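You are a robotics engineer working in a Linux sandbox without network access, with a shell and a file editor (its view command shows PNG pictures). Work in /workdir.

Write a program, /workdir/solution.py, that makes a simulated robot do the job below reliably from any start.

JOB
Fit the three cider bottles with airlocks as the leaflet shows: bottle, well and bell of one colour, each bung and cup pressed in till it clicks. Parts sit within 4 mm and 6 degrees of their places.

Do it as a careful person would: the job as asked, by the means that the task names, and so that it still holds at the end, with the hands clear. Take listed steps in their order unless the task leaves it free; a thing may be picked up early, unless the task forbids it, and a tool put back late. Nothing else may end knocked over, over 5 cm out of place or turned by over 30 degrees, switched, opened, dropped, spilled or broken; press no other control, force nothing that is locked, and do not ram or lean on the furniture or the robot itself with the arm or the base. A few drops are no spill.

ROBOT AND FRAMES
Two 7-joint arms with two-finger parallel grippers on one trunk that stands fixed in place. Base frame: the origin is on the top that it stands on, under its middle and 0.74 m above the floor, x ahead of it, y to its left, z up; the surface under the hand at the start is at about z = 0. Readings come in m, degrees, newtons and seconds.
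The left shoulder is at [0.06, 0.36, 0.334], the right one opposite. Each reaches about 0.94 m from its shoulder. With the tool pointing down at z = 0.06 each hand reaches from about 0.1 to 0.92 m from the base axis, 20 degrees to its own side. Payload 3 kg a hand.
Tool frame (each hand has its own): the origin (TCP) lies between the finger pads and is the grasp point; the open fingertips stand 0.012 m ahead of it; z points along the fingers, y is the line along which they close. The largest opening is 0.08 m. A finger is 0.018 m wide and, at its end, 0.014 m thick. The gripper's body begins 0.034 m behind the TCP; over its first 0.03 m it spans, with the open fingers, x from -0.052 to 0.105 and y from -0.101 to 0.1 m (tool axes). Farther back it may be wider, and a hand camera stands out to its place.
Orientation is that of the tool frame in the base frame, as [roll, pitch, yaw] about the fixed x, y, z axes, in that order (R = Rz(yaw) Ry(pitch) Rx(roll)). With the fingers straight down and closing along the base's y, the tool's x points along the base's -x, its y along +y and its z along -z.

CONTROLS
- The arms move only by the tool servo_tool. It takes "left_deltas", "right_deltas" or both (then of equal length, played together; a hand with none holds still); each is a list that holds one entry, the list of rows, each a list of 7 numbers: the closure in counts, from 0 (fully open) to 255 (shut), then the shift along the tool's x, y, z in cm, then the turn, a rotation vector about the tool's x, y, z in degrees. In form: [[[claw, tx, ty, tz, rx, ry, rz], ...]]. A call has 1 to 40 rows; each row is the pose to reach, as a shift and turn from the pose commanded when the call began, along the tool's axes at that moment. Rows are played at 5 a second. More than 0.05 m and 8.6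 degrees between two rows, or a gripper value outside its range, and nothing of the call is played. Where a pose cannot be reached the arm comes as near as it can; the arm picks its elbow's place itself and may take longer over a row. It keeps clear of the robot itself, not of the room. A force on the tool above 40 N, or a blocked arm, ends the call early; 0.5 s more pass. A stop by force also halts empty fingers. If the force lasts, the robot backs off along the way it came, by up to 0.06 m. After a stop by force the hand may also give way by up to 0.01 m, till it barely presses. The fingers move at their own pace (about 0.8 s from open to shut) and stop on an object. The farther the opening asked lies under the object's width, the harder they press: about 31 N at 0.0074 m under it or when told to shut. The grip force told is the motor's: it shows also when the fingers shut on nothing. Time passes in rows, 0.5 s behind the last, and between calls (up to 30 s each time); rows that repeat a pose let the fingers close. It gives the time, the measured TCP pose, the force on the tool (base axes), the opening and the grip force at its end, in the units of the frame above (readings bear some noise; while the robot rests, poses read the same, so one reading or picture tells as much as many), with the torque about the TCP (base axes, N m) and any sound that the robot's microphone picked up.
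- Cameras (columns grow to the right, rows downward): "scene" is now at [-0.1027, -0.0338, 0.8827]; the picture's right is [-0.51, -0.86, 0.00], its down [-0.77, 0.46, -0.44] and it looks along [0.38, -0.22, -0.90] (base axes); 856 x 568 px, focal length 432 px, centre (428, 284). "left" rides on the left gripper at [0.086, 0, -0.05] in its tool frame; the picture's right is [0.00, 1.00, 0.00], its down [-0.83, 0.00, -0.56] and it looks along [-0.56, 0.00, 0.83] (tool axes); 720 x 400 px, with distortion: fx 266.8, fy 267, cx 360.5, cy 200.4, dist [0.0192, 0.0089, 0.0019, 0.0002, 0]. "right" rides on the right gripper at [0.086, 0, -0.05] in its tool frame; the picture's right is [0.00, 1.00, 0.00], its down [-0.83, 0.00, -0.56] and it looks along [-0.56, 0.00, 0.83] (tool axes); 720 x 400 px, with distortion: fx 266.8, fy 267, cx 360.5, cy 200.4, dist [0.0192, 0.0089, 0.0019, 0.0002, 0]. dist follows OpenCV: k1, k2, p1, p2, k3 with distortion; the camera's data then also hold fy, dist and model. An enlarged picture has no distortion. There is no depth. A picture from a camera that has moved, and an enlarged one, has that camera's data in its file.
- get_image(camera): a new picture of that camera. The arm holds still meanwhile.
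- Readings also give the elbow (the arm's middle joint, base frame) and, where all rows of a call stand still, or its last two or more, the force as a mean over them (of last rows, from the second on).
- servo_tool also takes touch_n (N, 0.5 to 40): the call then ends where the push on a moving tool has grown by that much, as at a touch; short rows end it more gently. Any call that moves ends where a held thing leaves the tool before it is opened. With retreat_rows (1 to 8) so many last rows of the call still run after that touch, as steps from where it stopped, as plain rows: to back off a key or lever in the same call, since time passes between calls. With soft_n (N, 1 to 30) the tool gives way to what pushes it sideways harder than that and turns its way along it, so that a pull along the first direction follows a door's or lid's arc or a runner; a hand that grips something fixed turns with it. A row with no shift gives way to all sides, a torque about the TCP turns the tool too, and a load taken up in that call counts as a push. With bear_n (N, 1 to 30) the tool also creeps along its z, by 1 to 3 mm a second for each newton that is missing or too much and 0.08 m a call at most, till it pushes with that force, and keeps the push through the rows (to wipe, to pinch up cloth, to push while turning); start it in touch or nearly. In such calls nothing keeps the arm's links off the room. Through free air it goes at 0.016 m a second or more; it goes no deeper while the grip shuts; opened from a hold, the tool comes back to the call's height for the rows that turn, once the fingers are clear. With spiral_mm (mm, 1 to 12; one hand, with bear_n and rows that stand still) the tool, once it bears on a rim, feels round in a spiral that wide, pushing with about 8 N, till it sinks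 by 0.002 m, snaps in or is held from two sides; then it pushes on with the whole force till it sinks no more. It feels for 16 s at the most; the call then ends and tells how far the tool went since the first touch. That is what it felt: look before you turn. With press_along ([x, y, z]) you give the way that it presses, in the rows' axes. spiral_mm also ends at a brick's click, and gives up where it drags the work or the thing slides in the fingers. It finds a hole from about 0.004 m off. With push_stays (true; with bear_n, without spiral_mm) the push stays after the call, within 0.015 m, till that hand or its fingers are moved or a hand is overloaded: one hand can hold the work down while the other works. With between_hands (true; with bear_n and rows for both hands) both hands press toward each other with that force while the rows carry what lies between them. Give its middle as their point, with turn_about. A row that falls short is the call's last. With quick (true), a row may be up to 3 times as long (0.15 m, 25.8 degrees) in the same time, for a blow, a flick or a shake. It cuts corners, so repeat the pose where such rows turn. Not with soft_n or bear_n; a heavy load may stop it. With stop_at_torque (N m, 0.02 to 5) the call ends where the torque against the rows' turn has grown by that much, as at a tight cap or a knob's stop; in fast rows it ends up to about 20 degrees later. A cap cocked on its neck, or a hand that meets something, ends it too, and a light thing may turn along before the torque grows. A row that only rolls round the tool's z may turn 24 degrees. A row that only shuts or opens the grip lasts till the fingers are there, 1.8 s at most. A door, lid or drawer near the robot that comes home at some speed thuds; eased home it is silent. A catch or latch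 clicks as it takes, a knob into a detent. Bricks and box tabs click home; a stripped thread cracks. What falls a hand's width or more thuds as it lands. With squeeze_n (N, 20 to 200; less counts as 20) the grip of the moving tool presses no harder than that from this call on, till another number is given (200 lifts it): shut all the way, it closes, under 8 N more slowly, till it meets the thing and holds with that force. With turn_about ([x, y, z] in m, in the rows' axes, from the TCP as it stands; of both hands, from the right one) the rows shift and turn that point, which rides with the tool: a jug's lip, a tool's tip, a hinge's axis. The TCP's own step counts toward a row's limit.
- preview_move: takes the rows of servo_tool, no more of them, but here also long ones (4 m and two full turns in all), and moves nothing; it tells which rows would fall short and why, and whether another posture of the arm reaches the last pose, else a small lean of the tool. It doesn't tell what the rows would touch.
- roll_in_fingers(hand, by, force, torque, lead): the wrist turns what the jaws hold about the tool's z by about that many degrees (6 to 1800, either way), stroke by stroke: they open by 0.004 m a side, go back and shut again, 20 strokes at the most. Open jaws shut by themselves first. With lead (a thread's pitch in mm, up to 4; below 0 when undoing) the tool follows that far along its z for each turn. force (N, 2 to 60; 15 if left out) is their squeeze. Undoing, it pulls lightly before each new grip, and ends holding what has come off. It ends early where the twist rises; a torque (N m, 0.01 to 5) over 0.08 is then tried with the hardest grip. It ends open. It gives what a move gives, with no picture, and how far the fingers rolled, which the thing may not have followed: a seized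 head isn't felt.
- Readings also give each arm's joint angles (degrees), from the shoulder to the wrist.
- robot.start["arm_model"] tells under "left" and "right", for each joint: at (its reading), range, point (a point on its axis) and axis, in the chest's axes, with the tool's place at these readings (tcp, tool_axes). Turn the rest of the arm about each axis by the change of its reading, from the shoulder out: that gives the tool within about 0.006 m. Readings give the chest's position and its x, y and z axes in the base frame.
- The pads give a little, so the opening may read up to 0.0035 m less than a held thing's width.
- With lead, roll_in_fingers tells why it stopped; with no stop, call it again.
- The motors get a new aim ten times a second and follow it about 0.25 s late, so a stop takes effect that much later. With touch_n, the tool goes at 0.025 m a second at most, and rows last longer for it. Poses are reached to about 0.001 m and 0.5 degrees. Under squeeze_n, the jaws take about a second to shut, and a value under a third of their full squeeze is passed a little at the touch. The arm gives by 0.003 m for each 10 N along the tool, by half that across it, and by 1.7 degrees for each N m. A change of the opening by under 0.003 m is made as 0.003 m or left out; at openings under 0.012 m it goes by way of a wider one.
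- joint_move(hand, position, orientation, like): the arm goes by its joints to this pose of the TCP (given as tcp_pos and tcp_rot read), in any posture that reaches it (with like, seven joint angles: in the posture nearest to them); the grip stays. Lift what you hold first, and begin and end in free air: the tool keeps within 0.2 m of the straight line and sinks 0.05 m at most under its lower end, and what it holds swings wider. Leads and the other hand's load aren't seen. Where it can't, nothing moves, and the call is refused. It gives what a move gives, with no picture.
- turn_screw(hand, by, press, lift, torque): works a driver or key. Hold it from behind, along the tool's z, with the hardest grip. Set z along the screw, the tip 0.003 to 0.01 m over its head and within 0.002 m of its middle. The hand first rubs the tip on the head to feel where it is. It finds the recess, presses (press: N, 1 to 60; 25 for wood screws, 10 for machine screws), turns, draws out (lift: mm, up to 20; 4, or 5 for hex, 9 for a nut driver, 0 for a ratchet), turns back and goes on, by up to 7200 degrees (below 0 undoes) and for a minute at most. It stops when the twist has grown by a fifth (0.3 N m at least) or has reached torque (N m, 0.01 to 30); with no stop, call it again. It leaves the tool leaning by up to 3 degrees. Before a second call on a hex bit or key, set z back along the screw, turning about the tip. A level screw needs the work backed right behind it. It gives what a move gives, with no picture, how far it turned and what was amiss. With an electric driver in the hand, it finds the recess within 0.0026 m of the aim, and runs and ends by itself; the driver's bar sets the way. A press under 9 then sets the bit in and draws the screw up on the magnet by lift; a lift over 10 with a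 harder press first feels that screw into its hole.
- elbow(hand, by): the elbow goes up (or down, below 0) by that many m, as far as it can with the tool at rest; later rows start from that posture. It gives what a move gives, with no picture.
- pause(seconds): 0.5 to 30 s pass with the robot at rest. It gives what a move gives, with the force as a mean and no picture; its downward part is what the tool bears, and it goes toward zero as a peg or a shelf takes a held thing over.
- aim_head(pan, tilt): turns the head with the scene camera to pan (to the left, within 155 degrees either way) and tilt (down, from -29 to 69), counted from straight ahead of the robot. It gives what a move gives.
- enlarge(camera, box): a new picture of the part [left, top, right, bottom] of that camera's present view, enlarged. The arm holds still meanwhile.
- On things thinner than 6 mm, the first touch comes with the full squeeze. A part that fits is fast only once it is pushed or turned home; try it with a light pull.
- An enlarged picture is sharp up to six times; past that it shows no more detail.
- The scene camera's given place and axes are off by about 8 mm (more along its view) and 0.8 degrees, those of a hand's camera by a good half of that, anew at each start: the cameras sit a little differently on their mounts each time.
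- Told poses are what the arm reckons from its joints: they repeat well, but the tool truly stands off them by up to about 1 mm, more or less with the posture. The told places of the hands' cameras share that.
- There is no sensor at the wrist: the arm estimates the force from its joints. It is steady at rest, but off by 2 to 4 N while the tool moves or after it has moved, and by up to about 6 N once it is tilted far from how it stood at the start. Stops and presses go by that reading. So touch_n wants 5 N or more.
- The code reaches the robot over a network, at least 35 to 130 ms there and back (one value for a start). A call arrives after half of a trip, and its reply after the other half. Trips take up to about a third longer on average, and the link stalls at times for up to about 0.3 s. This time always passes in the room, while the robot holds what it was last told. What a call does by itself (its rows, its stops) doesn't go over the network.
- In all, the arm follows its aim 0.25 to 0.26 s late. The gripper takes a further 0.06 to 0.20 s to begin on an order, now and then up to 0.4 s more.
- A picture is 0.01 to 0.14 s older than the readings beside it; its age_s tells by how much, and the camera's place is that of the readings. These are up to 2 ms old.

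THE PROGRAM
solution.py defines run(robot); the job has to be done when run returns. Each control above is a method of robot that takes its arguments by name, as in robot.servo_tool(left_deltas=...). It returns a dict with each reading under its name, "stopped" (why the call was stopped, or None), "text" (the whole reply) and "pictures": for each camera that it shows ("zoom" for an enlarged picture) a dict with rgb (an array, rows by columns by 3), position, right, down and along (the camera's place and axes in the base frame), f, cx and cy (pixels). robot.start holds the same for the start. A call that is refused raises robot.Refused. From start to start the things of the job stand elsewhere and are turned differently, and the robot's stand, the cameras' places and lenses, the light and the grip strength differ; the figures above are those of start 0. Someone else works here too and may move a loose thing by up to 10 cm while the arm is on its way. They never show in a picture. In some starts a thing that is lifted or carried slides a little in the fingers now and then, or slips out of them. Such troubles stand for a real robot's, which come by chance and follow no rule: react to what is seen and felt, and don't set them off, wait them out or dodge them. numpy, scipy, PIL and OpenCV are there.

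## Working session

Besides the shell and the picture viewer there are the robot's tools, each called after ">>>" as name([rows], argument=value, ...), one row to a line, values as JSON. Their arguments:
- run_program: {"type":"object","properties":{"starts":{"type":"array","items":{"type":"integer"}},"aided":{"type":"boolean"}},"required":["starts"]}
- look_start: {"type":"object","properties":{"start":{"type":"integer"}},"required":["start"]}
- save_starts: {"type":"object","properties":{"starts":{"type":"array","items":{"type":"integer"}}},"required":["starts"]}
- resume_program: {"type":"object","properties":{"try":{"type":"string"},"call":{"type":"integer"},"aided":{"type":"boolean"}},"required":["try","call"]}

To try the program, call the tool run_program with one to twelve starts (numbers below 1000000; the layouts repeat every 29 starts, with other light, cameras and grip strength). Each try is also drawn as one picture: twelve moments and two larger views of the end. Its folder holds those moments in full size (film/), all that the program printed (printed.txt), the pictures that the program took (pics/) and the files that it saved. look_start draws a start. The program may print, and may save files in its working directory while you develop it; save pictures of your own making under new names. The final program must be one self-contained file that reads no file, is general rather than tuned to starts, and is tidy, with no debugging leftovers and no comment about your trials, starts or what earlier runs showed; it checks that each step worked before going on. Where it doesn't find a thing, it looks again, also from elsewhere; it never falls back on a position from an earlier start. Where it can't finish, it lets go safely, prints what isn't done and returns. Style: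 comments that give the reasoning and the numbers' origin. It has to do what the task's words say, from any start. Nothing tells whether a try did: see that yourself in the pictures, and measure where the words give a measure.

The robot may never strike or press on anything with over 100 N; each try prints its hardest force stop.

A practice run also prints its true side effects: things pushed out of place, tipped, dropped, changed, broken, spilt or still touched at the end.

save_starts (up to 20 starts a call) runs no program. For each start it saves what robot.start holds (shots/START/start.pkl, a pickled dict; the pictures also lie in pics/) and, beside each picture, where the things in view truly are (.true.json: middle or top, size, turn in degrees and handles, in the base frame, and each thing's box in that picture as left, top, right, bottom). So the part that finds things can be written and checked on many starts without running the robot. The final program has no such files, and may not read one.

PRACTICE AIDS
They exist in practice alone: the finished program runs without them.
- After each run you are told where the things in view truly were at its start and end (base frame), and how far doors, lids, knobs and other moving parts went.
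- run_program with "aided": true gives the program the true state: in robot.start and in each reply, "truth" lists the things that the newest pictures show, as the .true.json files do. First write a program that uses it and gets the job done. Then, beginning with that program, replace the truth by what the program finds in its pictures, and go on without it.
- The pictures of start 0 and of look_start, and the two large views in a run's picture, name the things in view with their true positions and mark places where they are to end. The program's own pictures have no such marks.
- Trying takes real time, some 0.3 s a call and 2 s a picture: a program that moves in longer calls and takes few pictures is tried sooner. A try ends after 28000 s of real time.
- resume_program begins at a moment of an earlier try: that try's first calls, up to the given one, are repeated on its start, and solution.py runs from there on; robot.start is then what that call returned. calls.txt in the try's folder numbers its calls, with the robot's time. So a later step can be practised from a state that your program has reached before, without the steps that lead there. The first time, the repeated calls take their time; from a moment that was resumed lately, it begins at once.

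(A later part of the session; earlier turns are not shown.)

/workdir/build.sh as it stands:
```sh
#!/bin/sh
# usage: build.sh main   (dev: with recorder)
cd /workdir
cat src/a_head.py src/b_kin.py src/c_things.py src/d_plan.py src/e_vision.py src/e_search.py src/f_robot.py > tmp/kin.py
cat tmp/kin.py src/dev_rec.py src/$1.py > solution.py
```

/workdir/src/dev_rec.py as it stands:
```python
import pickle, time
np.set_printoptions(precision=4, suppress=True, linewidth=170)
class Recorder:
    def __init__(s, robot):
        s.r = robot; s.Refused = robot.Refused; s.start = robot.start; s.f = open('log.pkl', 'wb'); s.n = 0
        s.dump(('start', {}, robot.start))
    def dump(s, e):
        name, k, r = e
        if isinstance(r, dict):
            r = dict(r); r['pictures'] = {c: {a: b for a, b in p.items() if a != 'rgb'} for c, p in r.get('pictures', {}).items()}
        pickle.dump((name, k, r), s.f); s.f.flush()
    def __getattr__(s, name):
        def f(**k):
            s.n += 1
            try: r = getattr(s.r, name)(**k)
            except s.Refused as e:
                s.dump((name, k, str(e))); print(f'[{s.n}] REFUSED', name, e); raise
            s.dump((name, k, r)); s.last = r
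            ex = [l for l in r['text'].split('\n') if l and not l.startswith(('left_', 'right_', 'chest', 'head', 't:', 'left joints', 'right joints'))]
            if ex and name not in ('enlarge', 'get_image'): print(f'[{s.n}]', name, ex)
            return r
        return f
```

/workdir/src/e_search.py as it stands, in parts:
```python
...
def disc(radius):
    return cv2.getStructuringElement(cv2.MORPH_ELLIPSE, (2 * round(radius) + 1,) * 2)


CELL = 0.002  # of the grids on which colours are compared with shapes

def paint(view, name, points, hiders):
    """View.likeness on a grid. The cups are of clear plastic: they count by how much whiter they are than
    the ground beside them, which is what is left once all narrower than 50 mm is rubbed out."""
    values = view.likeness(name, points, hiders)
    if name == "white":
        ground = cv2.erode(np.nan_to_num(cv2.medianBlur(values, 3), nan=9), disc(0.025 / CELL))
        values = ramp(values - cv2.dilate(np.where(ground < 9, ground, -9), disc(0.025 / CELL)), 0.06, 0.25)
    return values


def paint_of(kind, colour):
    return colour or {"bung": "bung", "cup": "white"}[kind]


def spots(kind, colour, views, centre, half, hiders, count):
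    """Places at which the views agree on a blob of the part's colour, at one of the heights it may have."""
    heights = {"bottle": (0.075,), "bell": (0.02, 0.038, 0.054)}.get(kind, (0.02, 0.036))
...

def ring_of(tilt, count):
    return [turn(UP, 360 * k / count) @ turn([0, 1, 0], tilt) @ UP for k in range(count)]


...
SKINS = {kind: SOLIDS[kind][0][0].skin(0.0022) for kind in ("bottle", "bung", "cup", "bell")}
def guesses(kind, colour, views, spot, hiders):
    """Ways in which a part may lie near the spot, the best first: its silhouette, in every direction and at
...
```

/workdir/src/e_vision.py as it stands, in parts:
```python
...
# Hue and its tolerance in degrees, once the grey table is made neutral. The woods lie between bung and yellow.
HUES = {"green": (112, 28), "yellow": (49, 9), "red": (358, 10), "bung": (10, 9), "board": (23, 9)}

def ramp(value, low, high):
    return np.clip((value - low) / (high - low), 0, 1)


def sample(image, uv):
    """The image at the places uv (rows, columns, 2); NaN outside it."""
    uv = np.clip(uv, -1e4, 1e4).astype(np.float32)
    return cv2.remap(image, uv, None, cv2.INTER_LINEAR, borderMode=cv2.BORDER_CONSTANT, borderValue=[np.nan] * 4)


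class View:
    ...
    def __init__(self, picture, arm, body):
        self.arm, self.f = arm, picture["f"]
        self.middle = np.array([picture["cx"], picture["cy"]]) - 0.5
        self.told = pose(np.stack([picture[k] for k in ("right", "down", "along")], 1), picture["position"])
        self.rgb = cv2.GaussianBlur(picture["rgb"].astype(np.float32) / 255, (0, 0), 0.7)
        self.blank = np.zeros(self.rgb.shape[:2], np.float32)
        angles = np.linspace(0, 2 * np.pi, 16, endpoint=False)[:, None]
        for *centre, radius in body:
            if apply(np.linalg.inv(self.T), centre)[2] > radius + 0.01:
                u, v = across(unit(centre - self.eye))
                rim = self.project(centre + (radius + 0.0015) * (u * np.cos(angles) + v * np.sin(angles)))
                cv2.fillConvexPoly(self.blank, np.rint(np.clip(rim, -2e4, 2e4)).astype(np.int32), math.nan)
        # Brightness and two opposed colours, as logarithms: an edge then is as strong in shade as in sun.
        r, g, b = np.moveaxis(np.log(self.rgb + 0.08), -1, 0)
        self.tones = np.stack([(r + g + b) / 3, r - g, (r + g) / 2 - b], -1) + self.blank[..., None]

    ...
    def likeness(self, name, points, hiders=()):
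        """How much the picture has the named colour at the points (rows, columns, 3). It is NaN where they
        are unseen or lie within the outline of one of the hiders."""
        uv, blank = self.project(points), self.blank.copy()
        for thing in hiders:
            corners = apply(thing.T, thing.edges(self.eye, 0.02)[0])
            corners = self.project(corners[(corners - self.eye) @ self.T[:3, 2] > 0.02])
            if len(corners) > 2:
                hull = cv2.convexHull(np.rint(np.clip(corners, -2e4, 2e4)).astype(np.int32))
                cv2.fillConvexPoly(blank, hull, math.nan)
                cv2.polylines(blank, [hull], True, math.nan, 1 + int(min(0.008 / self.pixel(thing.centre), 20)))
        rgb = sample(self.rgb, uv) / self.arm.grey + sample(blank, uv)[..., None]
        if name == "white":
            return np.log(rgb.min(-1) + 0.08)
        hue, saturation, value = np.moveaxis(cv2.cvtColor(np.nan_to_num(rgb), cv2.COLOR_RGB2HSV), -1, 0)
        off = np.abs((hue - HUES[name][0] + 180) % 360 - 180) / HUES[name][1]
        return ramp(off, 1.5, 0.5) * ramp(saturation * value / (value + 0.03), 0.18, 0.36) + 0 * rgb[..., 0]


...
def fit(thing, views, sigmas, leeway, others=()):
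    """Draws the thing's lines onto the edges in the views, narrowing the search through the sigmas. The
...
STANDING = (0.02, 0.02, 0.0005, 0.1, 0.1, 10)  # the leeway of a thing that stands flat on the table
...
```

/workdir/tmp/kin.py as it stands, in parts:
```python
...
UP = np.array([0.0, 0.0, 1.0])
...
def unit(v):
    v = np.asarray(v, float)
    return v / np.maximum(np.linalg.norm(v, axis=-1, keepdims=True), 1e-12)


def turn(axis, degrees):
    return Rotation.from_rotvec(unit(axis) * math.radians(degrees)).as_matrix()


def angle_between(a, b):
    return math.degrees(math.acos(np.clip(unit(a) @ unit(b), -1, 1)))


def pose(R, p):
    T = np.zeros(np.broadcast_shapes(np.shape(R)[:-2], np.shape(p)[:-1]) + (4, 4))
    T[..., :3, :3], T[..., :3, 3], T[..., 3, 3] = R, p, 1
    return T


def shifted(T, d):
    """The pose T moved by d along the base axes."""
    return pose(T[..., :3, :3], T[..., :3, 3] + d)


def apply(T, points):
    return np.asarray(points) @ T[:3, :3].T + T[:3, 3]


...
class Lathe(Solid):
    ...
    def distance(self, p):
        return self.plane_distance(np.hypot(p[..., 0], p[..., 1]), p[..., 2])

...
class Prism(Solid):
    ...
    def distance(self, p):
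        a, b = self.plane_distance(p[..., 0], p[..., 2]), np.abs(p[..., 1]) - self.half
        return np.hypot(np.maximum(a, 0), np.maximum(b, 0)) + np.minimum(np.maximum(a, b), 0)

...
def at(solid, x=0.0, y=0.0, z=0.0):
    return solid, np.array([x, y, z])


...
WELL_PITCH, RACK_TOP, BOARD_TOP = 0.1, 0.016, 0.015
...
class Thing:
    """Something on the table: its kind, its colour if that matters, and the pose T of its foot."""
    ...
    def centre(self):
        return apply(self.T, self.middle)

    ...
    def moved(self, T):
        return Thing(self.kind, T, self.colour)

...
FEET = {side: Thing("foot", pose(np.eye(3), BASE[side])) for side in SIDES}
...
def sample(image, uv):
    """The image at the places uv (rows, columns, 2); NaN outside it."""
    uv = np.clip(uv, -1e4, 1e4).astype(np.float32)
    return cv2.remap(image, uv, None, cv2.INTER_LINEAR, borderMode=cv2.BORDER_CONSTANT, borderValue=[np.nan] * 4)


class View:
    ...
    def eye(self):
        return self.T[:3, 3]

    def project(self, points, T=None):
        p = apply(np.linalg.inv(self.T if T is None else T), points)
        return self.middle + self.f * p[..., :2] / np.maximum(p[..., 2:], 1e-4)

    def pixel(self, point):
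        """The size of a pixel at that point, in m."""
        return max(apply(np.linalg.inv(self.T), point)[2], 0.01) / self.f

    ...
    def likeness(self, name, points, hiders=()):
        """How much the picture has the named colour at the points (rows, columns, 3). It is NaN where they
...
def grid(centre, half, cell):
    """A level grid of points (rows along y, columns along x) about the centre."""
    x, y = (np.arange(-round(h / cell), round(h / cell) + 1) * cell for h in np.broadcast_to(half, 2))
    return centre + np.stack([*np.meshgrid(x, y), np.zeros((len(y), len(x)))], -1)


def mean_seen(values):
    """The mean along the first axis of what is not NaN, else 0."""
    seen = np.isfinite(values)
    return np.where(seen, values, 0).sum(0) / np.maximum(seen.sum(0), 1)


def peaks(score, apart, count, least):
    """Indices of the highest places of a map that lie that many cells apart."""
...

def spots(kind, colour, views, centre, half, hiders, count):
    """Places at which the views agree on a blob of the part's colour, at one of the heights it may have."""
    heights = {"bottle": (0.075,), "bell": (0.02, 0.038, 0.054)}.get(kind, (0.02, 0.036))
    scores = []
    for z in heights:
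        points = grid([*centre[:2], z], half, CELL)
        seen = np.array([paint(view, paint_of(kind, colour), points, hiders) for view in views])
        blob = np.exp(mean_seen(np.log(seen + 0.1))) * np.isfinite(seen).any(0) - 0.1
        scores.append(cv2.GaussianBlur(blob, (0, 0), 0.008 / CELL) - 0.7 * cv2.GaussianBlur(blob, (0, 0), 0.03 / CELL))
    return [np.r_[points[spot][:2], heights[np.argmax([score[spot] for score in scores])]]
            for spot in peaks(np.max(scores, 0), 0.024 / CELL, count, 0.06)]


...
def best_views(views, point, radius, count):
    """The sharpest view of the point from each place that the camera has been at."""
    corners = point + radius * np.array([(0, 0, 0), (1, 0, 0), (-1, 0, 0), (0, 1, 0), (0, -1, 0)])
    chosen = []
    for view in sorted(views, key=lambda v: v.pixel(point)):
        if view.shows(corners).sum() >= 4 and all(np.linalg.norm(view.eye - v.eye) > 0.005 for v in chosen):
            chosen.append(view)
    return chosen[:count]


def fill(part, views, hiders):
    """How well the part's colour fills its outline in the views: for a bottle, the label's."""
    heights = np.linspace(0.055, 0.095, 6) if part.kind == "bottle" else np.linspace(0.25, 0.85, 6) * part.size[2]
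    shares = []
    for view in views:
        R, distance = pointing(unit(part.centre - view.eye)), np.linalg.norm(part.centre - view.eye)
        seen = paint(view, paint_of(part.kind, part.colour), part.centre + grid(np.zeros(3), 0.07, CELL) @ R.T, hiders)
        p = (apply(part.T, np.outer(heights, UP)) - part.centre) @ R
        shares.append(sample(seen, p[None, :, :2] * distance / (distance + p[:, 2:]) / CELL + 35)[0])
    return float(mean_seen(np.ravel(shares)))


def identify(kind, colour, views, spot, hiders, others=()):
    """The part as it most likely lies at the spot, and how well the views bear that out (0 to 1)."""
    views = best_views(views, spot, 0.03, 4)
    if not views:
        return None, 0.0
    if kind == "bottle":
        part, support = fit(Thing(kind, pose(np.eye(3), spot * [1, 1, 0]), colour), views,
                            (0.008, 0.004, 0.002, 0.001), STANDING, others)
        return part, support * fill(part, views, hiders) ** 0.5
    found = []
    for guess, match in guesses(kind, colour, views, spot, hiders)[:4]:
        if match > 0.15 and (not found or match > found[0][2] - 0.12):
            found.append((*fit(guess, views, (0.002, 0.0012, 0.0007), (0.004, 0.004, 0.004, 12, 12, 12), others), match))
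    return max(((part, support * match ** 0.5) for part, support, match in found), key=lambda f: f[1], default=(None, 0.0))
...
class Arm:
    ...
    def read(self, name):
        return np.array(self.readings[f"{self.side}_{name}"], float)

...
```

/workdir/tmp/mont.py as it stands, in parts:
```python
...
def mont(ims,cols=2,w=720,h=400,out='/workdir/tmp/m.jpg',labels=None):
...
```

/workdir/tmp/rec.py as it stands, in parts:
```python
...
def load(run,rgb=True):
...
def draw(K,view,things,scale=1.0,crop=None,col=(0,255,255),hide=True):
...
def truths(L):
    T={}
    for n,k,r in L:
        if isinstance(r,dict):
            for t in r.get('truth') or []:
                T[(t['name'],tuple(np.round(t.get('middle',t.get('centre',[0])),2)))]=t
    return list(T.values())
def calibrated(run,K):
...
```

```bash
cd /workdir; cat > tmp/t17.py <<'E'
import sys,time,pickle; sys.path.insert(0,'/workdir/tmp')
import kin as K, numpy as np, rec, mont,cv2
ims=[];lab=[]
for run in ['016_start116','018_start122','018_start140','018_start139']:
    L,arms,V,rack=rec.calibrated(run,K); TR=rec.truths(L)
    for t in TR:
        if 'bottle' in t['name'] and 'yellow' not in t['name']:
            c=np.array(t['centre']); vs=K.best_views(V,c,0.03,4); th=K.Thing('bottle',K.pose(np.eye(3),c*[1,1,0]))
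            for v in (vs+vs)[:4]:
                ims.append(rec.draw(K,v,[],200,(c,0.09))); lab.append(run[-3:]+' %.1f'%(v.pixel(c)*1000))
                px=K.sample(v.rgb,v.project(c[None,None]-[0,0,0.01]))/v.arm.grey; print(np.round(cv2.cvtColor(px,cv2.COLOR_RGB2HSV)[0,0],2),end=' ')
            print()
    for t in TR:
        if 'cup' in t['name']:
            c=np.array(t['centre']); vs=K.best_views(V,c,0.03,4)
            for v in (vs+vs)[:2]: ims.append(rec.draw(K,v,[],200,(c,0.06))); lab.append(run[-3:]+' %.1f'%(v.pixel(c)*1000))
mont.mont(ims,8,200,200,labels=lab)
E
python tmp/t17.py
```

```text
[36.42  0.67  0.62] [35.27  0.09  0.89] [40.03  0.38  0.61] [37.23  0.77  0.44] 
[21.88  0.78  0.17] [23.88  0.73  0.19] [8.21 0.63 0.24] [6.65 0.65 0.26] 
[36.6   0.77  0.53] [35.84  0.71  0.47] [36.34  0.71  0.57] [40.69  0.7   0.32] 
[7.36 0.63 0.21] [9.6  0.62 0.18] [7.01 0.59 0.23] [6.07 0.63 0.22] 
[35.28  0.54  0.41] [36.16  0.74  0.44] [37.64  0.77  0.4 ] [37.79  0.83  0.29] 
[20.75  0.16  0.38] [5.59 0.64 0.18] [8.77 0.8  0.14] [9.94 0.46 0.18] 
[35.41  0.81  0.4 ] [38.18  0.59  0.62] [34.53  0.78  0.53] [37.51  0.72  0.61] 
[5.05 0.47 0.27] [7.33 0.62 0.24] [6.3  0.61 0.19] [5.6  0.51 0.22] 
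```

View /workdir/tmp/m.jpg

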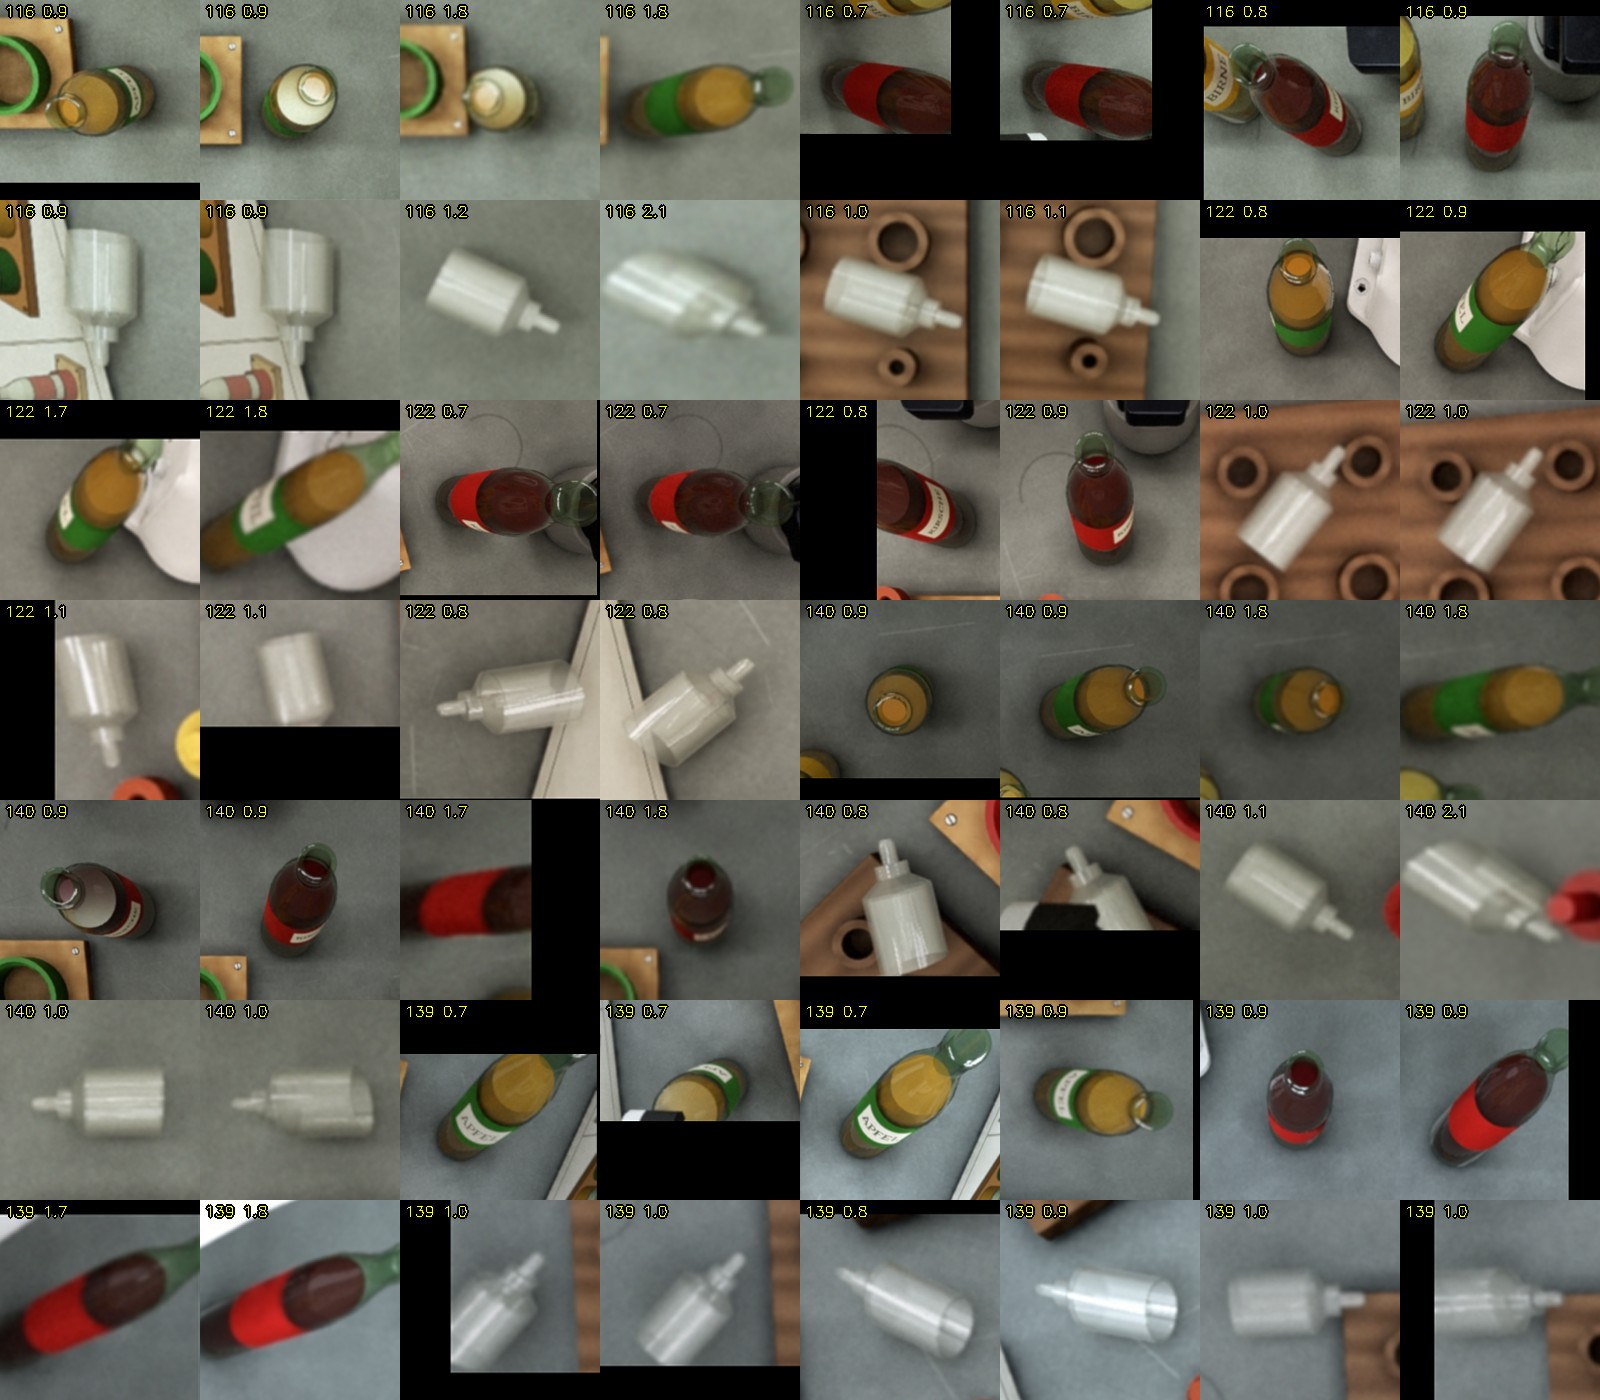

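```bash
cd /workdir; python - <<'E'
s=open('src/e_search.py').read()
a=s.index("def fill("); b=s.index("def identify")
s=s[:a]+s[b:]
s=s.replace("return part, support * fill(part, views, hiders) ** 0.5","return part, support * max(label_at(colour, views, part.centre[None], hiders)[0], 0) ** 0.5")
s=s.replace('''def spots(kind, colour, views, centre, half, hiders, count):
    """Places at which the views agree on a blob of the part's colour, at one of the heights it may have."""
    heights = {"bottle": (0.075,), "bell": (0.02, 0.038, 0.054)}.get(kind, (0.02, 0.036))
''','''def label_at(colour, views, places, hiders):
    """How well a bottle at each of the places (n, 3) accounts for its colour: on the side of its label that
    faces the camera, and neither beside nor below that. A slanted view shows more of it, and counts more."""
    probes = [(0.029 * math.cos(a), 0.029 * math.sin(a), z) for a in (-1, -0.5, 0, 0.5, 1) for z in (0.058, 0.085)]
    probes = np.array(probes + [(0, y, z) for y in (-0.038, 0.038) for z in (0.058, 0.085)] + [(0.029, 0, 0.025)])
    total, weights = 0.0, 0.2
    for view in views:
        towards = view.eye - places
        x = unit(towards * [1, 1, 0])
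        points = (places * [1, 1, 0])[:, None] + probes @ np.stack([x, np.cross(UP, x), 0 * x + UP], 1)
        seen = view.likeness(colour, points, hiders).T
        weight = np.minimum((unit(towards) * x).sum(1), 0.5) * np.isfinite(seen[:10]).mean(0)
        total, weights = total + weight * (mean_seen(seen[:10]) - mean_seen(seen[10:])), weights + weight
    return total / weights


def spots(kind, colour, views, centre, half, hiders, count):
    """Places at which the views agree on a blob of the part's colour, at one of the heights it may have."""
    if kind == "bottle":
        points = grid([*centre[:2], 0.084], half, 0.006)
        score = label_at(colour, views, points.reshape(-1, 3), hiders).reshape(points.shape[:2])
        return [points[spot] for spot in peaks(score, 6, count, 0.12)]
    heights = (0.02, 0.038, 0.054) if kind == "bell" else (0.02, 0.036)
''')
s=s.replace("all(np.linalg.norm(view.eye - v.eye) > 0.005 for v in chosen)","all(angle_between(view.eye - point, v.eye - point) > 4 for v in chosen)")
s=s.replace('"""The sharpest view of the point from each place that the camera has been at."""','"""The sharpest views of the point, each from a direction of its own."""')
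open('src/e_search.py','w').write(s)
E
./build.sh p9; cat > tmp/t16.py <<'E'
import sys,time,pickle; sys.path.insert(0,'/workdir/tmp')
import kin as K, numpy as np, rec, mont,cv2
np.set_printoptions(precision=1,suppress=True,linewidth=170)
ims=[];lab=[]; kinds=sys.argv[3].split(',')
for run in rec.RUNS[int(sys.argv[1]):int(sys.argv[2])]:
    L,arms,V,rack=rec.calibrated(run,K); TR=rec.truths(L); F={k:K.Thing(k,T) for k,T in pickle.load(open(f'/workdir/tmp/flat_{run}.pkl','rb')).items()}
    W=[v for v in V if v.f<300 and v.eye[2]>0.5]; t0=time.time(); hiders=[F['leaflet'],*K.FEET.values()]; line=''
    for kind,col in [('bottle',c) for c in K.COLOURS]+[('bell',c) for c in K.COLOURS]+[('bung',None),('cup',None)]:
        if kind not in kinds and kind!='bottle': continue
        res=[]
        for n,s in enumerate(K.spots(kind,col,W,[0.3,rack.centre[1]],(0.32,0.62),hiders,3 if col else 12)):
            p,sc=K.identify(kind,col,V,s,hiders)
            if p is not None: res.append((sc,p,n))
        res.sort(key=lambda r:-r[0]); tr=[t for t in TR if t['name'].endswith(kind) and (not col or t['name'].startswith(col))]
        good=[];bad=[]
        def show(c,ps,txt):
            for v in (K.best_views(V,c,0.03,4)*2)[:2]: ims.append(rec.draw(K,v,ps,200,(c,0.06))); lab.append(run[-3:]+kind+txt)
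        for sc,p,n in res:
            t=min(tr,key=lambda t:np.linalg.norm(p.centre-t['centre'])); e=np.linalg.norm(p.centre-t['centre'])*1000; tilt=K.angle_between(p.axis,K.UP)
            if e<12:
                if t not in [g[0] for g in good]:
                    good.append((t,f"{sc:.2f}"+(f"#{n}" if n>4 else '')+(f"({(p.centre-t['centre'])*1000} t{tilt:.0f}/{t['tilt']})" if e>3.5 or abs(tilt-t['tilt'])>8 else '')))
                    if (e>4.5 or abs(tilt-t['tilt'])>12) and kind in kinds: show(p.centre,[p],' off')
            else:
                bad.append(f'{sc:.2f}')
                if len(bad)==1 and sc>0.24 and kind in kinds: show(p.centre,[p],' x%.2f'%sc)
        for t in tr:
            if t not in [g[0] for g in good] and kind in kinds: show(np.array(t['centre']),[],' MISS')
        if kind in kinds: line+=f" {kind[:3]}{(col or ' ')[0]} "+','.join(g[1] for g in good)+(' MISS' if len(good)<len(tr) else '')+(' x'+bad[0] if bad else '')
        if kind=='bottle' and res: hiders.append(res[0][1])
    print(run[-3:],'%.0fs'%(time.time()-t0),line,flush=True)
pickle.dump((ims,lab),open(f'/workdir/tmp/ims{sys.argv[1]}.pkl','wb'))
E
cat > tmp/v16.sh <<'E'
cd /workdir; ./build.sh p9; export OMP_NUM_THREADS=1 OPENBLAS_NUM_THREADS=1; (python tmp/t16.py 0 8 $1 > tmp/o1 2>&1 & python tmp/t16.py 8 16 $1 > tmp/o2 2>&1; wait); cat tmp/o1 tmp/o2
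python -c "
import pickle,sys; sys.path.insert(0,'tmp'); import mont
a,b=[pickle.load(open(f'tmp/ims{k}.pkl','rb')) for k in (0,8)]; mont.mont((a[0]+b[0])[:48],8,200,200,labels=a[1]+b[1])"
E
sh tmp/v16.sh bottle,cup
```

```text
116 5s  botg 0.47 x0.12 boty  MISS x0.08 botr 0.59 x0.08 cup  0.34([ 1.5 -1.4 -3.3] t90/90),0.31#5([ 1.  -2.6  1.5] t107/90) MISS x0.25
117 5s  botg 0.33 x0.10 boty 0.37 x0.20 botr 0.55 x0.13 cup  0.37,0.34,0.26 x0.28
118 6s  botg 0.35 x0.10 boty 0.41 x0.10 botr 0.57 x0.11 cup  0.44#9,0.41,0.30 x0.21
119 5s  botg 0.49 x0.14 boty 0.32 x0.16 botr 0.48 x0.15 cup  0.42([ 0.2 -0.  -3.6] t91/91),0.37#8,0.31 x0.17
120 5s  botg 0.51 x0.10 boty 0.36 x0.07 botr 0.39 x0.11 cup  0.44,0.41#9,0.32 x0.21
121 5s  botg 0.44 x0.13 boty 0.43 x0.13 botr 0.48 x0.10 cup  0.43,0.25 MISS x0.27
122 5s  botg 0.49 x0.04 boty 0.37 x0.17 botr 0.53 x0.07 cup  0.45,0.30,0.26 x0.19
124 6s  botg 0.57 x0.10 boty 0.30 x0.15 botr 0.62 x0.11 cup  0.41,0.34,0.34 x0.21
126 5s  botg 0.34 x0.13 boty 0.47 x0.12 botr 0.48 x0.26 cup  0.40#5,0.32#8([ 0.8 -1.6 -3.5] t84/90),0.22#9 x0.19
128 5s  botg 0.55 x0.13 boty 0.53 x0.08 botr 0.58 x0.12 cup  0.39#7,0.36,0.26 x0.23
132 5s  botg 0.51 x0.14 boty  MISS x0.14 botr 0.61 x0.12 cup  0.51,0.29#8,0.26 x0.23
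139 5s  botg  MISS x0.16 boty 0.31 x0.17 botr 0.60 x0.05 cup  0.35#5,0.27,0.16([ 2.4 -0.2  4.3] t73/90) x0.21
140 5s  botg 0.51 x0.11 boty 0.33 x0.12 botr 0.51 x0.13 cup  0.42,0.29,0.26([ 2.5 -3.9 -2.1] t87/90) x0.20
142 5s  botg 0.43 x0.09 boty 0.48 x0.06 botr 0.58 x0.08 cup  0.51,0.39#7,0.36 x0.31
143 5s  botg 0.40 x0.10 boty 0.49 x0.07 botr 0.42 x0.21 cup  0.38,0.34,0.18#11 x0.21
144 5s  botg 0.63 x0.11 boty  MISS x0.15 botr 0.60 x0.11 cup  0.42,0.36([0.1 0.4 0.1] t82/91),0.35 x0.22
```

View /workdir/tmp/m.jpg

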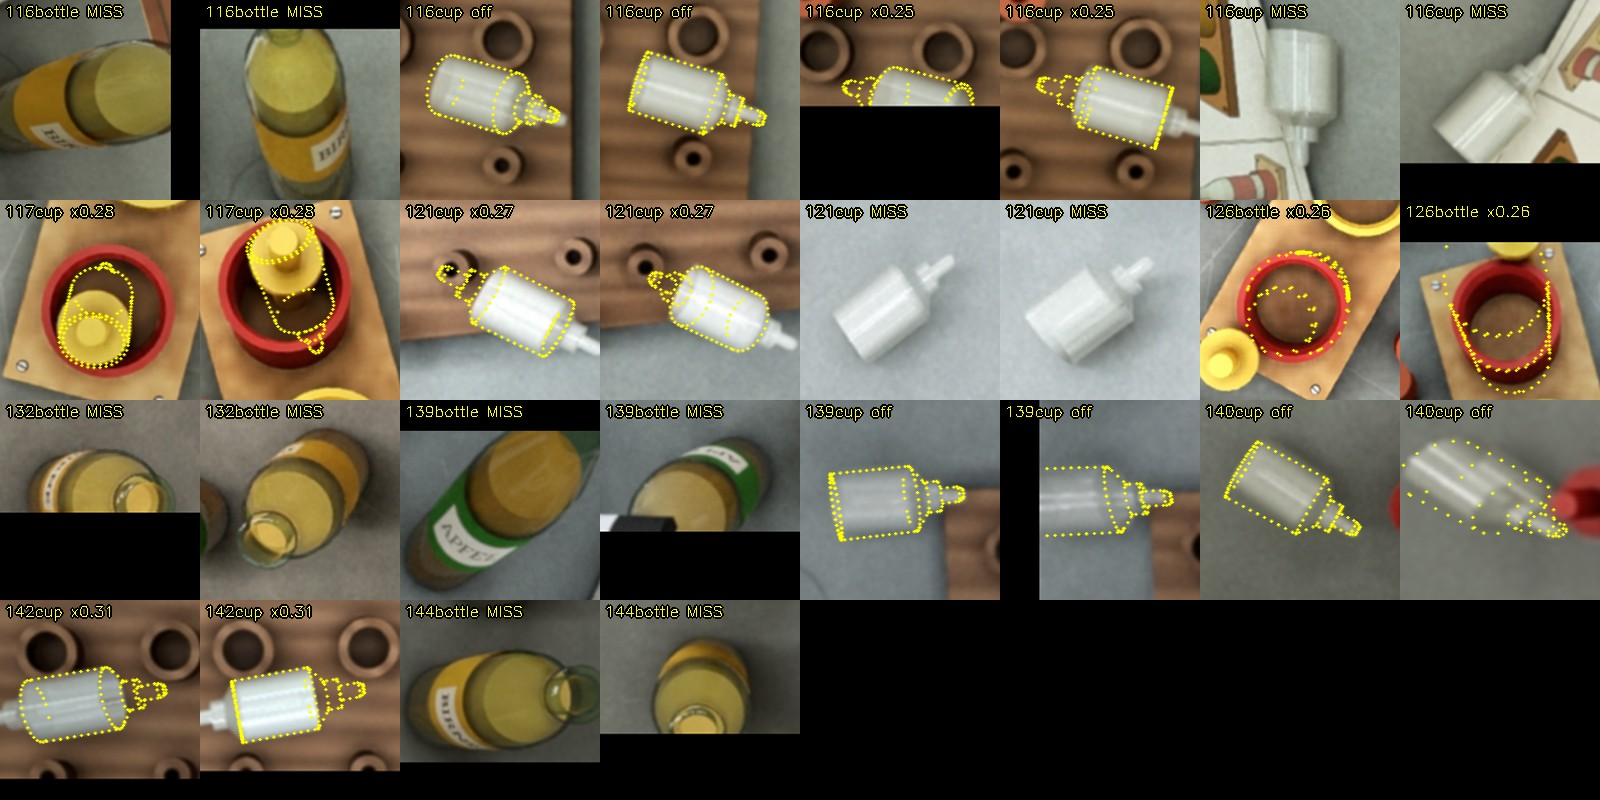

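```bash
cd /workdir; python - <<'E'
s=open('src/e_vision.py').read()
s=s.replace('"board": (23, 9)}','"board": (23, 9),\n        "yellow label": (44, 10), "vivid": (0, 400)}')
s=s.replace('''def sample(image, uv):''','''def lightness(value):
    """A scale on which a step is about as large in shade as in sun, where the picture nears white."""
    return 0.6 * np.log((value + 0.08) / (1.2 - np.minimum(value, 1.05)))


def sample(image, uv):''')
s=s.replace('''        # Brightness and two opposed colours, as logarithms: an edge then is as strong in shade as in sun.
''','''        # Edges are looked for in lightness and in two opposed colours.
''').replace("np.stack([(r + g + b) / 3, r - g,","np.stack([lightness(self.rgb.mean(-1)), r - g,")
s=s.replace("return np.log(rgb.min(-1) + 0.08)","return lightness(rgb.min(-1))")
open('src/e_vision.py','w').write(s)
s=open('src/e_search.py').read()
a=s.index("def paint("); b=s.index("def paint_of")
s=s[:a]+'''def paint(view, name, points, hiders):
    """View.likeness on a grid, with the wooden things left unhidden. The cups are of clear plastic: they count
    by how much lighter they are than the ground, which is what is left once all narrower than 50 mm is
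    rubbed out. Off the wood only the table counts as ground, or a strip of it would pass for a cup."""
    upright = [thing for thing in hiders if thing.kind not in ("rack", "board")]
    if name != "white":
        return view.likeness(name, points, upright)
    above = []
    for covers in (hiders, upright):
        values = view.likeness(name, points, covers)
        ground = cv2.erode(cv2.medianBlur(np.nan_to_num(values, nan=9), 5), disc(0.025 / CELL))
        above.append(values - cv2.dilate(np.where(ground < 9, ground, -9), disc(0.025 / CELL)))
    return ramp(np.where(np.isnan(above[0]), above[1], above[0]), 0.05, 0.2) * (1 - view.likeness("vivid", points))


'''+s[b:]
a=s.index("def label_at("); b=s.index("def spots")
s=s[:a]+'''def label_at(colour, views, place):
    """How much of that colour a bottle at the place has on the side of its label that faces the camera.
    A slanted view shows more of the label, and counts more."""
    probes = np.array([(0.029 * math.cos(a), 0.029 * math.sin(a), z) for a in np.linspace(-1.3, 1.3, 9)
                       for z in (0.055, 0.075, 0.092)])
    total, weights = 0.0, 0.1
    for view in views:
        x = unit((view.eye - place) * [1, 1, 0])
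        points = place * [1, 1, 0] + probes @ np.stack([x, np.cross(UP, x), UP])
        seen = view.likeness("yellow label" if colour == "yellow" else colour, points[None])[0]
        weight = min(unit(view.eye - place) @ x, 0.5) * np.isfinite(seen).mean()
        total, weights = total + weight * mean_seen(seen), weights + weight
    return float(total / weights)


'''+s[b:]
a=s.index("def spots("); b=s.index("def ring_of")
s=s[:a]+'''def spots(kind, colour, views, centre, half, hiders, count):
    """Places at which the views agree on a blob of the part's colour, at one of the heights it may have.
    Of a bottle, the cider shows best from above: it stands 0.12 m high."""
    heights = {"bottle": (0.12,), "bell": (0.02, 0.038, 0.054)}.get(kind, (0.02, 0.036))
    scores = []
    for z in heights:
        points = grid([*centre[:2], z], half, CELL)
        seen = np.array([paint(view, paint_of(kind, colour), points, hiders) for view in views])
        blob = (np.exp(mean_seen(np.log(seen + 0.1))) - 0.1) * np.minimum(np.isfinite(seen).sum(0) / min(2, len(views)), 1)
        blob = blob.astype(np.float32)
        scores.append(cv2.GaussianBlur(blob, (0, 0), 0.009 / CELL) - 0.8 * cv2.GaussianBlur(blob, (0, 0), 0.028 / CELL))
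    return [np.r_[points[spot][:2], heights[np.argmax([score[spot] for score in scores])]]
            for spot in peaks(np.max(scores, 0), (0.024 if kind == "bung" else 0.036) / CELL, count, 0.05)]


'''+s[b:]
s=s.replace('''    return colour or {"bung": "bung", "cup": "white"}[kind]''','''    return {"bottle": "vivid", "bung": "bung", "cup": "white", "bell": colour}[kind]''')
a=s.index("def identify")
s=s[:a]+'''# The tilts at which a part lies still on flat ground.
RESTS = {"bottle": (0,), "bung": (0, 65, 90, 180), "bell": (0, 77, 128, 180), "cup": (90, 180)}


def tilted(part, tilt):
    """The part turned about its middle till its axis has that tilt from the vertical."""
    hinge = np.cross(UP, part.axis + [1e-6, 0, 0])
    R = turn(hinge, tilt - angle_between(UP, part.axis))
    return part.moved(pose(R, part.centre - R @ part.centre) @ part.T)


def lowest(part):
    return apply(part.T, SKINS[part.kind])[:, 2].min()


def refine(part, views, others=()):
    """Fits a part freely, and again as it would rest on the table or the wood. The pictures tell height and
    tilt less well than that, so the second fit is taken unless they clearly speak against it."""
    free, support = fit(part, views, (0.002, 0.0012, 0.0007), (0.005, 0.005, 0.005, 15, 15, 15), others)
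    tilt = angle_between(UP, free.axis)
    rest = tilted(free, min(RESTS[part.kind], key=lambda t: abs(t - tilt)))
    drop = min((ground - lowest(rest) for ground in (0, BOARD_TOP)), key=abs)
    if angle_between(rest.axis, free.axis) < 22:
        rest, rest_support = fit(rest.moved(shifted(rest.T, drop * UP)), views, (0.002, 0.0012, 0.0007),
                                 (0.005, 0.005, 0.0003, 0.2, 0.2, 15), others)
        if rest_support > 0.95 * support:
            return rest, max(support, rest_support)
    return free, support


def identify(kind, colour, views, spot, hiders, others=()):
    """The part as it most likely lies at the spot, and how well the views bear that out (0 to 1)."""
    views = best_views(views, spot, 0.03, 4)
    if not views:
        return None, 0.0
    if kind == "bottle":
        part, support = fit(Thing(kind, pose(np.eye(3), spot * [1, 1, 0]), colour), views,
                            (0.006, 0.003, 0.0015, 0.0007), STANDING, others)
        return part, support * min(3 * label_at(colour, views, part.centre), 1)
    found = []
    for guess, match in guesses(kind, colour, views, spot, hiders)[:4]:
        if match > 0.15 and (not found or match > found[0][2] - 0.15):
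            found.append((*refine(guess, views, others), match))
    return max(((part, support * match ** 0.5) for part, support, match in found), key=lambda f: f[1], default=(None, 0.0))


def overlap(part, thing):
    """How deep the part would stick in the thing."""
    core = apply(part.T, np.outer(np.linspace(0.3, 0.85, 5) * part.size[2], UP))
    return -thing.distance(np.concatenate([apply(part.T, SKINS[part.kind][::7]), core])).min()


def clash(a, b):
    """Whether two parts claim the same room."""
    cores = [apply(p.T, np.outer(np.linspace(0.3, 0.85, 5) * p.size[2], UP)) for p in (a, b)]
    return cdist(*cores).min() < 0.3 * (a.size[0] + b.size[0])
'''
open('src/e_search.py','w').write(s)
s=open('tmp/t16.py').read()
s=s.replace("hiders=[F['leaflet'],*K.FEET.values()]","hiders=[F['leaflet'],*K.FEET.values(),rack,F['board']]; known=[]")
s=s.replace("hiders,3 if col else 12)","hiders,8 if kind=='bottle' else 3 if col else 10)")
s=s.replace("        for sc,p,n in res:\n","        kept=[]\n        for sc,p,n in res:\n            if any(K.clash(p,o) for o in known+kept): continue\n            kept.append(p)\n")
s=s.replace("if kind=='bottle' and res: hiders.append(res[0][1])","known+=kept[:1 if col else 3]\n        if kind=='bottle' and res: hiders.append(kept[0])")
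s=s.replace("sc>0.24","sc>0.2").replace("[('bottle',c) for c in K.COLOURS]","[('bottle',c) for c in ('green','red','yellow')]")
open('tmp/t16.py','w').write(s)
E
sh tmp/v16.sh bottle,bell,bung,cup
```

```text
116 14s  botg  MISS x0.30 botr 0.59 x0.07 boty 0.60 x0.17 belg 0.50 x0.10 bely 0.57 x0.05 belr 0.60 x0.08 bun  0.69,0.66,0.60 x0.09 cup  0.46,0.36 MISS x0.13
117 15s  botg 0.64 x0.03 botr 0.65 x0.04 boty 0.64 x0.08 belg 0.61 x0.08 bely 0.56 x0.07 belr 0.62 x0.08 bun  0.70,0.69,0.67 x0.10 cup  0.38,0.37,0.31 x0.12
118 15s  botg 0.57 x0.03 botr 0.64 x0.08 boty 0.61 x0.09 belg 0.55 x0.06 bely 0.57 x0.06 belr 0.62 x0.07 bun  0.73,0.69,0.64 x0.07 cup  0.46,0.41,0.36 x0.10
119 15s  botg 0.61 x0.15 botr 0.62 x0.00 boty 0.60 x0.14 belg 0.62 x0.07 bely 0.54 x0.05 belr 0.61 x0.07 bun  0.70,0.62,0.61 x0.09 cup  0.43([ 0.6 -0.1 -3.6] t90/90),0.40,0.33 x0.08
120 14s  botg  MISS x0.13 botr 0.62 x0.03 boty 0.61 x0.08 belg 0.59 x0.06 bely 0.55 x0.05 belr 0.50 x0.08 bun  0.61,0.52,0.41 x0.08 cup  0.48,0.39,0.34#6 x0.10
121 15s  botg 0.66 x0.03 botr 0.61 x0.03 boty 0.64 x0.20 belg 0.61 x0.07 bely 0.57 x0.08 belr 0.62 x0.07 bun  0.72,0.67,0.58 x0.09 cup  0.46,0.34,0.28 x0.13
122 15s  botg 0.65 x0.04 botr 0.64 x0.06 boty 0.61 x0.17 belg 0.51 x0.07 bely 0.54 x0.05 belr 0.50 x0.07 bun  0.67,0.65,0.64 x0.09 cup  0.52,0.31,0.28 x0.07
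124 15s  botg 0.59 x0.04 botr 0.62 x0.30 boty 0.58 x0.20 belg 0.53 x0.08 bely 0.55 x0.07 belr 0.62 x0.07 bun  0.70,0.69,0.57 x0.08 cup  0.48,0.40,0.39#6 x0.09
126 15s  botg 0.60 x0.03 botr 0.65 x0.24 boty 0.62 x0.15 belg 0.50 x0.07 bely 0.54 x0.08 belr 0.49 x0.08 bun  0.72,0.66,0.55 x0.09 cup  0.43,0.36,0.29 x0.12
128 16s  botg 0.63 x0.03 botr 0.67 x0.04 boty 0.68 x0.17 belg 0.58 x0.08 bely 0.57 x0.06 belr 0.59 x0.08 bun  0.69,0.67,0.62 x0.09 cup  0.52,0.40,0.34#6 x0.13
132 15s  botg 0.62 x0.19 botr 0.67 x0.31 boty 0.65 x0.19 belg 0.61 x0.07 bely 0.49 x0.06 belr 0.54 x0.09 bun  0.75,0.69,0.69 x0.08 cup  0.56,0.33,0.32 x0.12
139 14s  botg 0.62 x0.26 botr 0.63 x0.04 boty 0.62 x0.18 belg 0.58 x0.07 bely 0.50 x0.06 belr 0.56 x0.07 bun  0.64,0.51,0.50 x0.09 cup  0.36,0.30,0.26([ 3.7 -0.3 -0.3] t90/90) x0.10
140 15s  botg 0.60 x0.04 botr  MISS x0.04 boty 0.65 x0.12 belg 0.56 x0.07 bely 0.50([ 1.7 -1.6 -2.6] t0/0) x0.05 belr 0.63 x0.07 bun  0.68,0.64,0.47 x0.11 cup  0.40,0.28,0.27([ 2.6 -3.  -0.4] t90/90) x0.09
142 16s  botg 0.62 x0.05 botr 0.61 x0.00 boty 0.62 x0.09 belg 0.59 x0.08 bely 0.49 x0.06 belr 0.61 x0.07 bun  0.72,0.64,0.59 x0.08 cup  0.60,0.43,0.43 x0.10
143 16s  botg 0.54 x0.03 botr  MISS x0.29 boty 0.65 x0.17 belg 0.55 x0.06 bely 0.53 x0.05 belr 0.59 x0.10 bun  0.71,0.71,0.63 x0.12 cup  0.37,0.37,0.24([ 0.7 -3.8 -0.3] t90/90) x0.14
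144 15s  botg 0.63 x0.03 botr 0.64 x0.00 boty 0.61 x0.06 belg 0.61 x0.07 bely 0.52 x0.05 belr 0.62 x0.07 bun  0.72,0.72,0.65 x0.08 cup  0.48,0.45,0.44 x0.09
```

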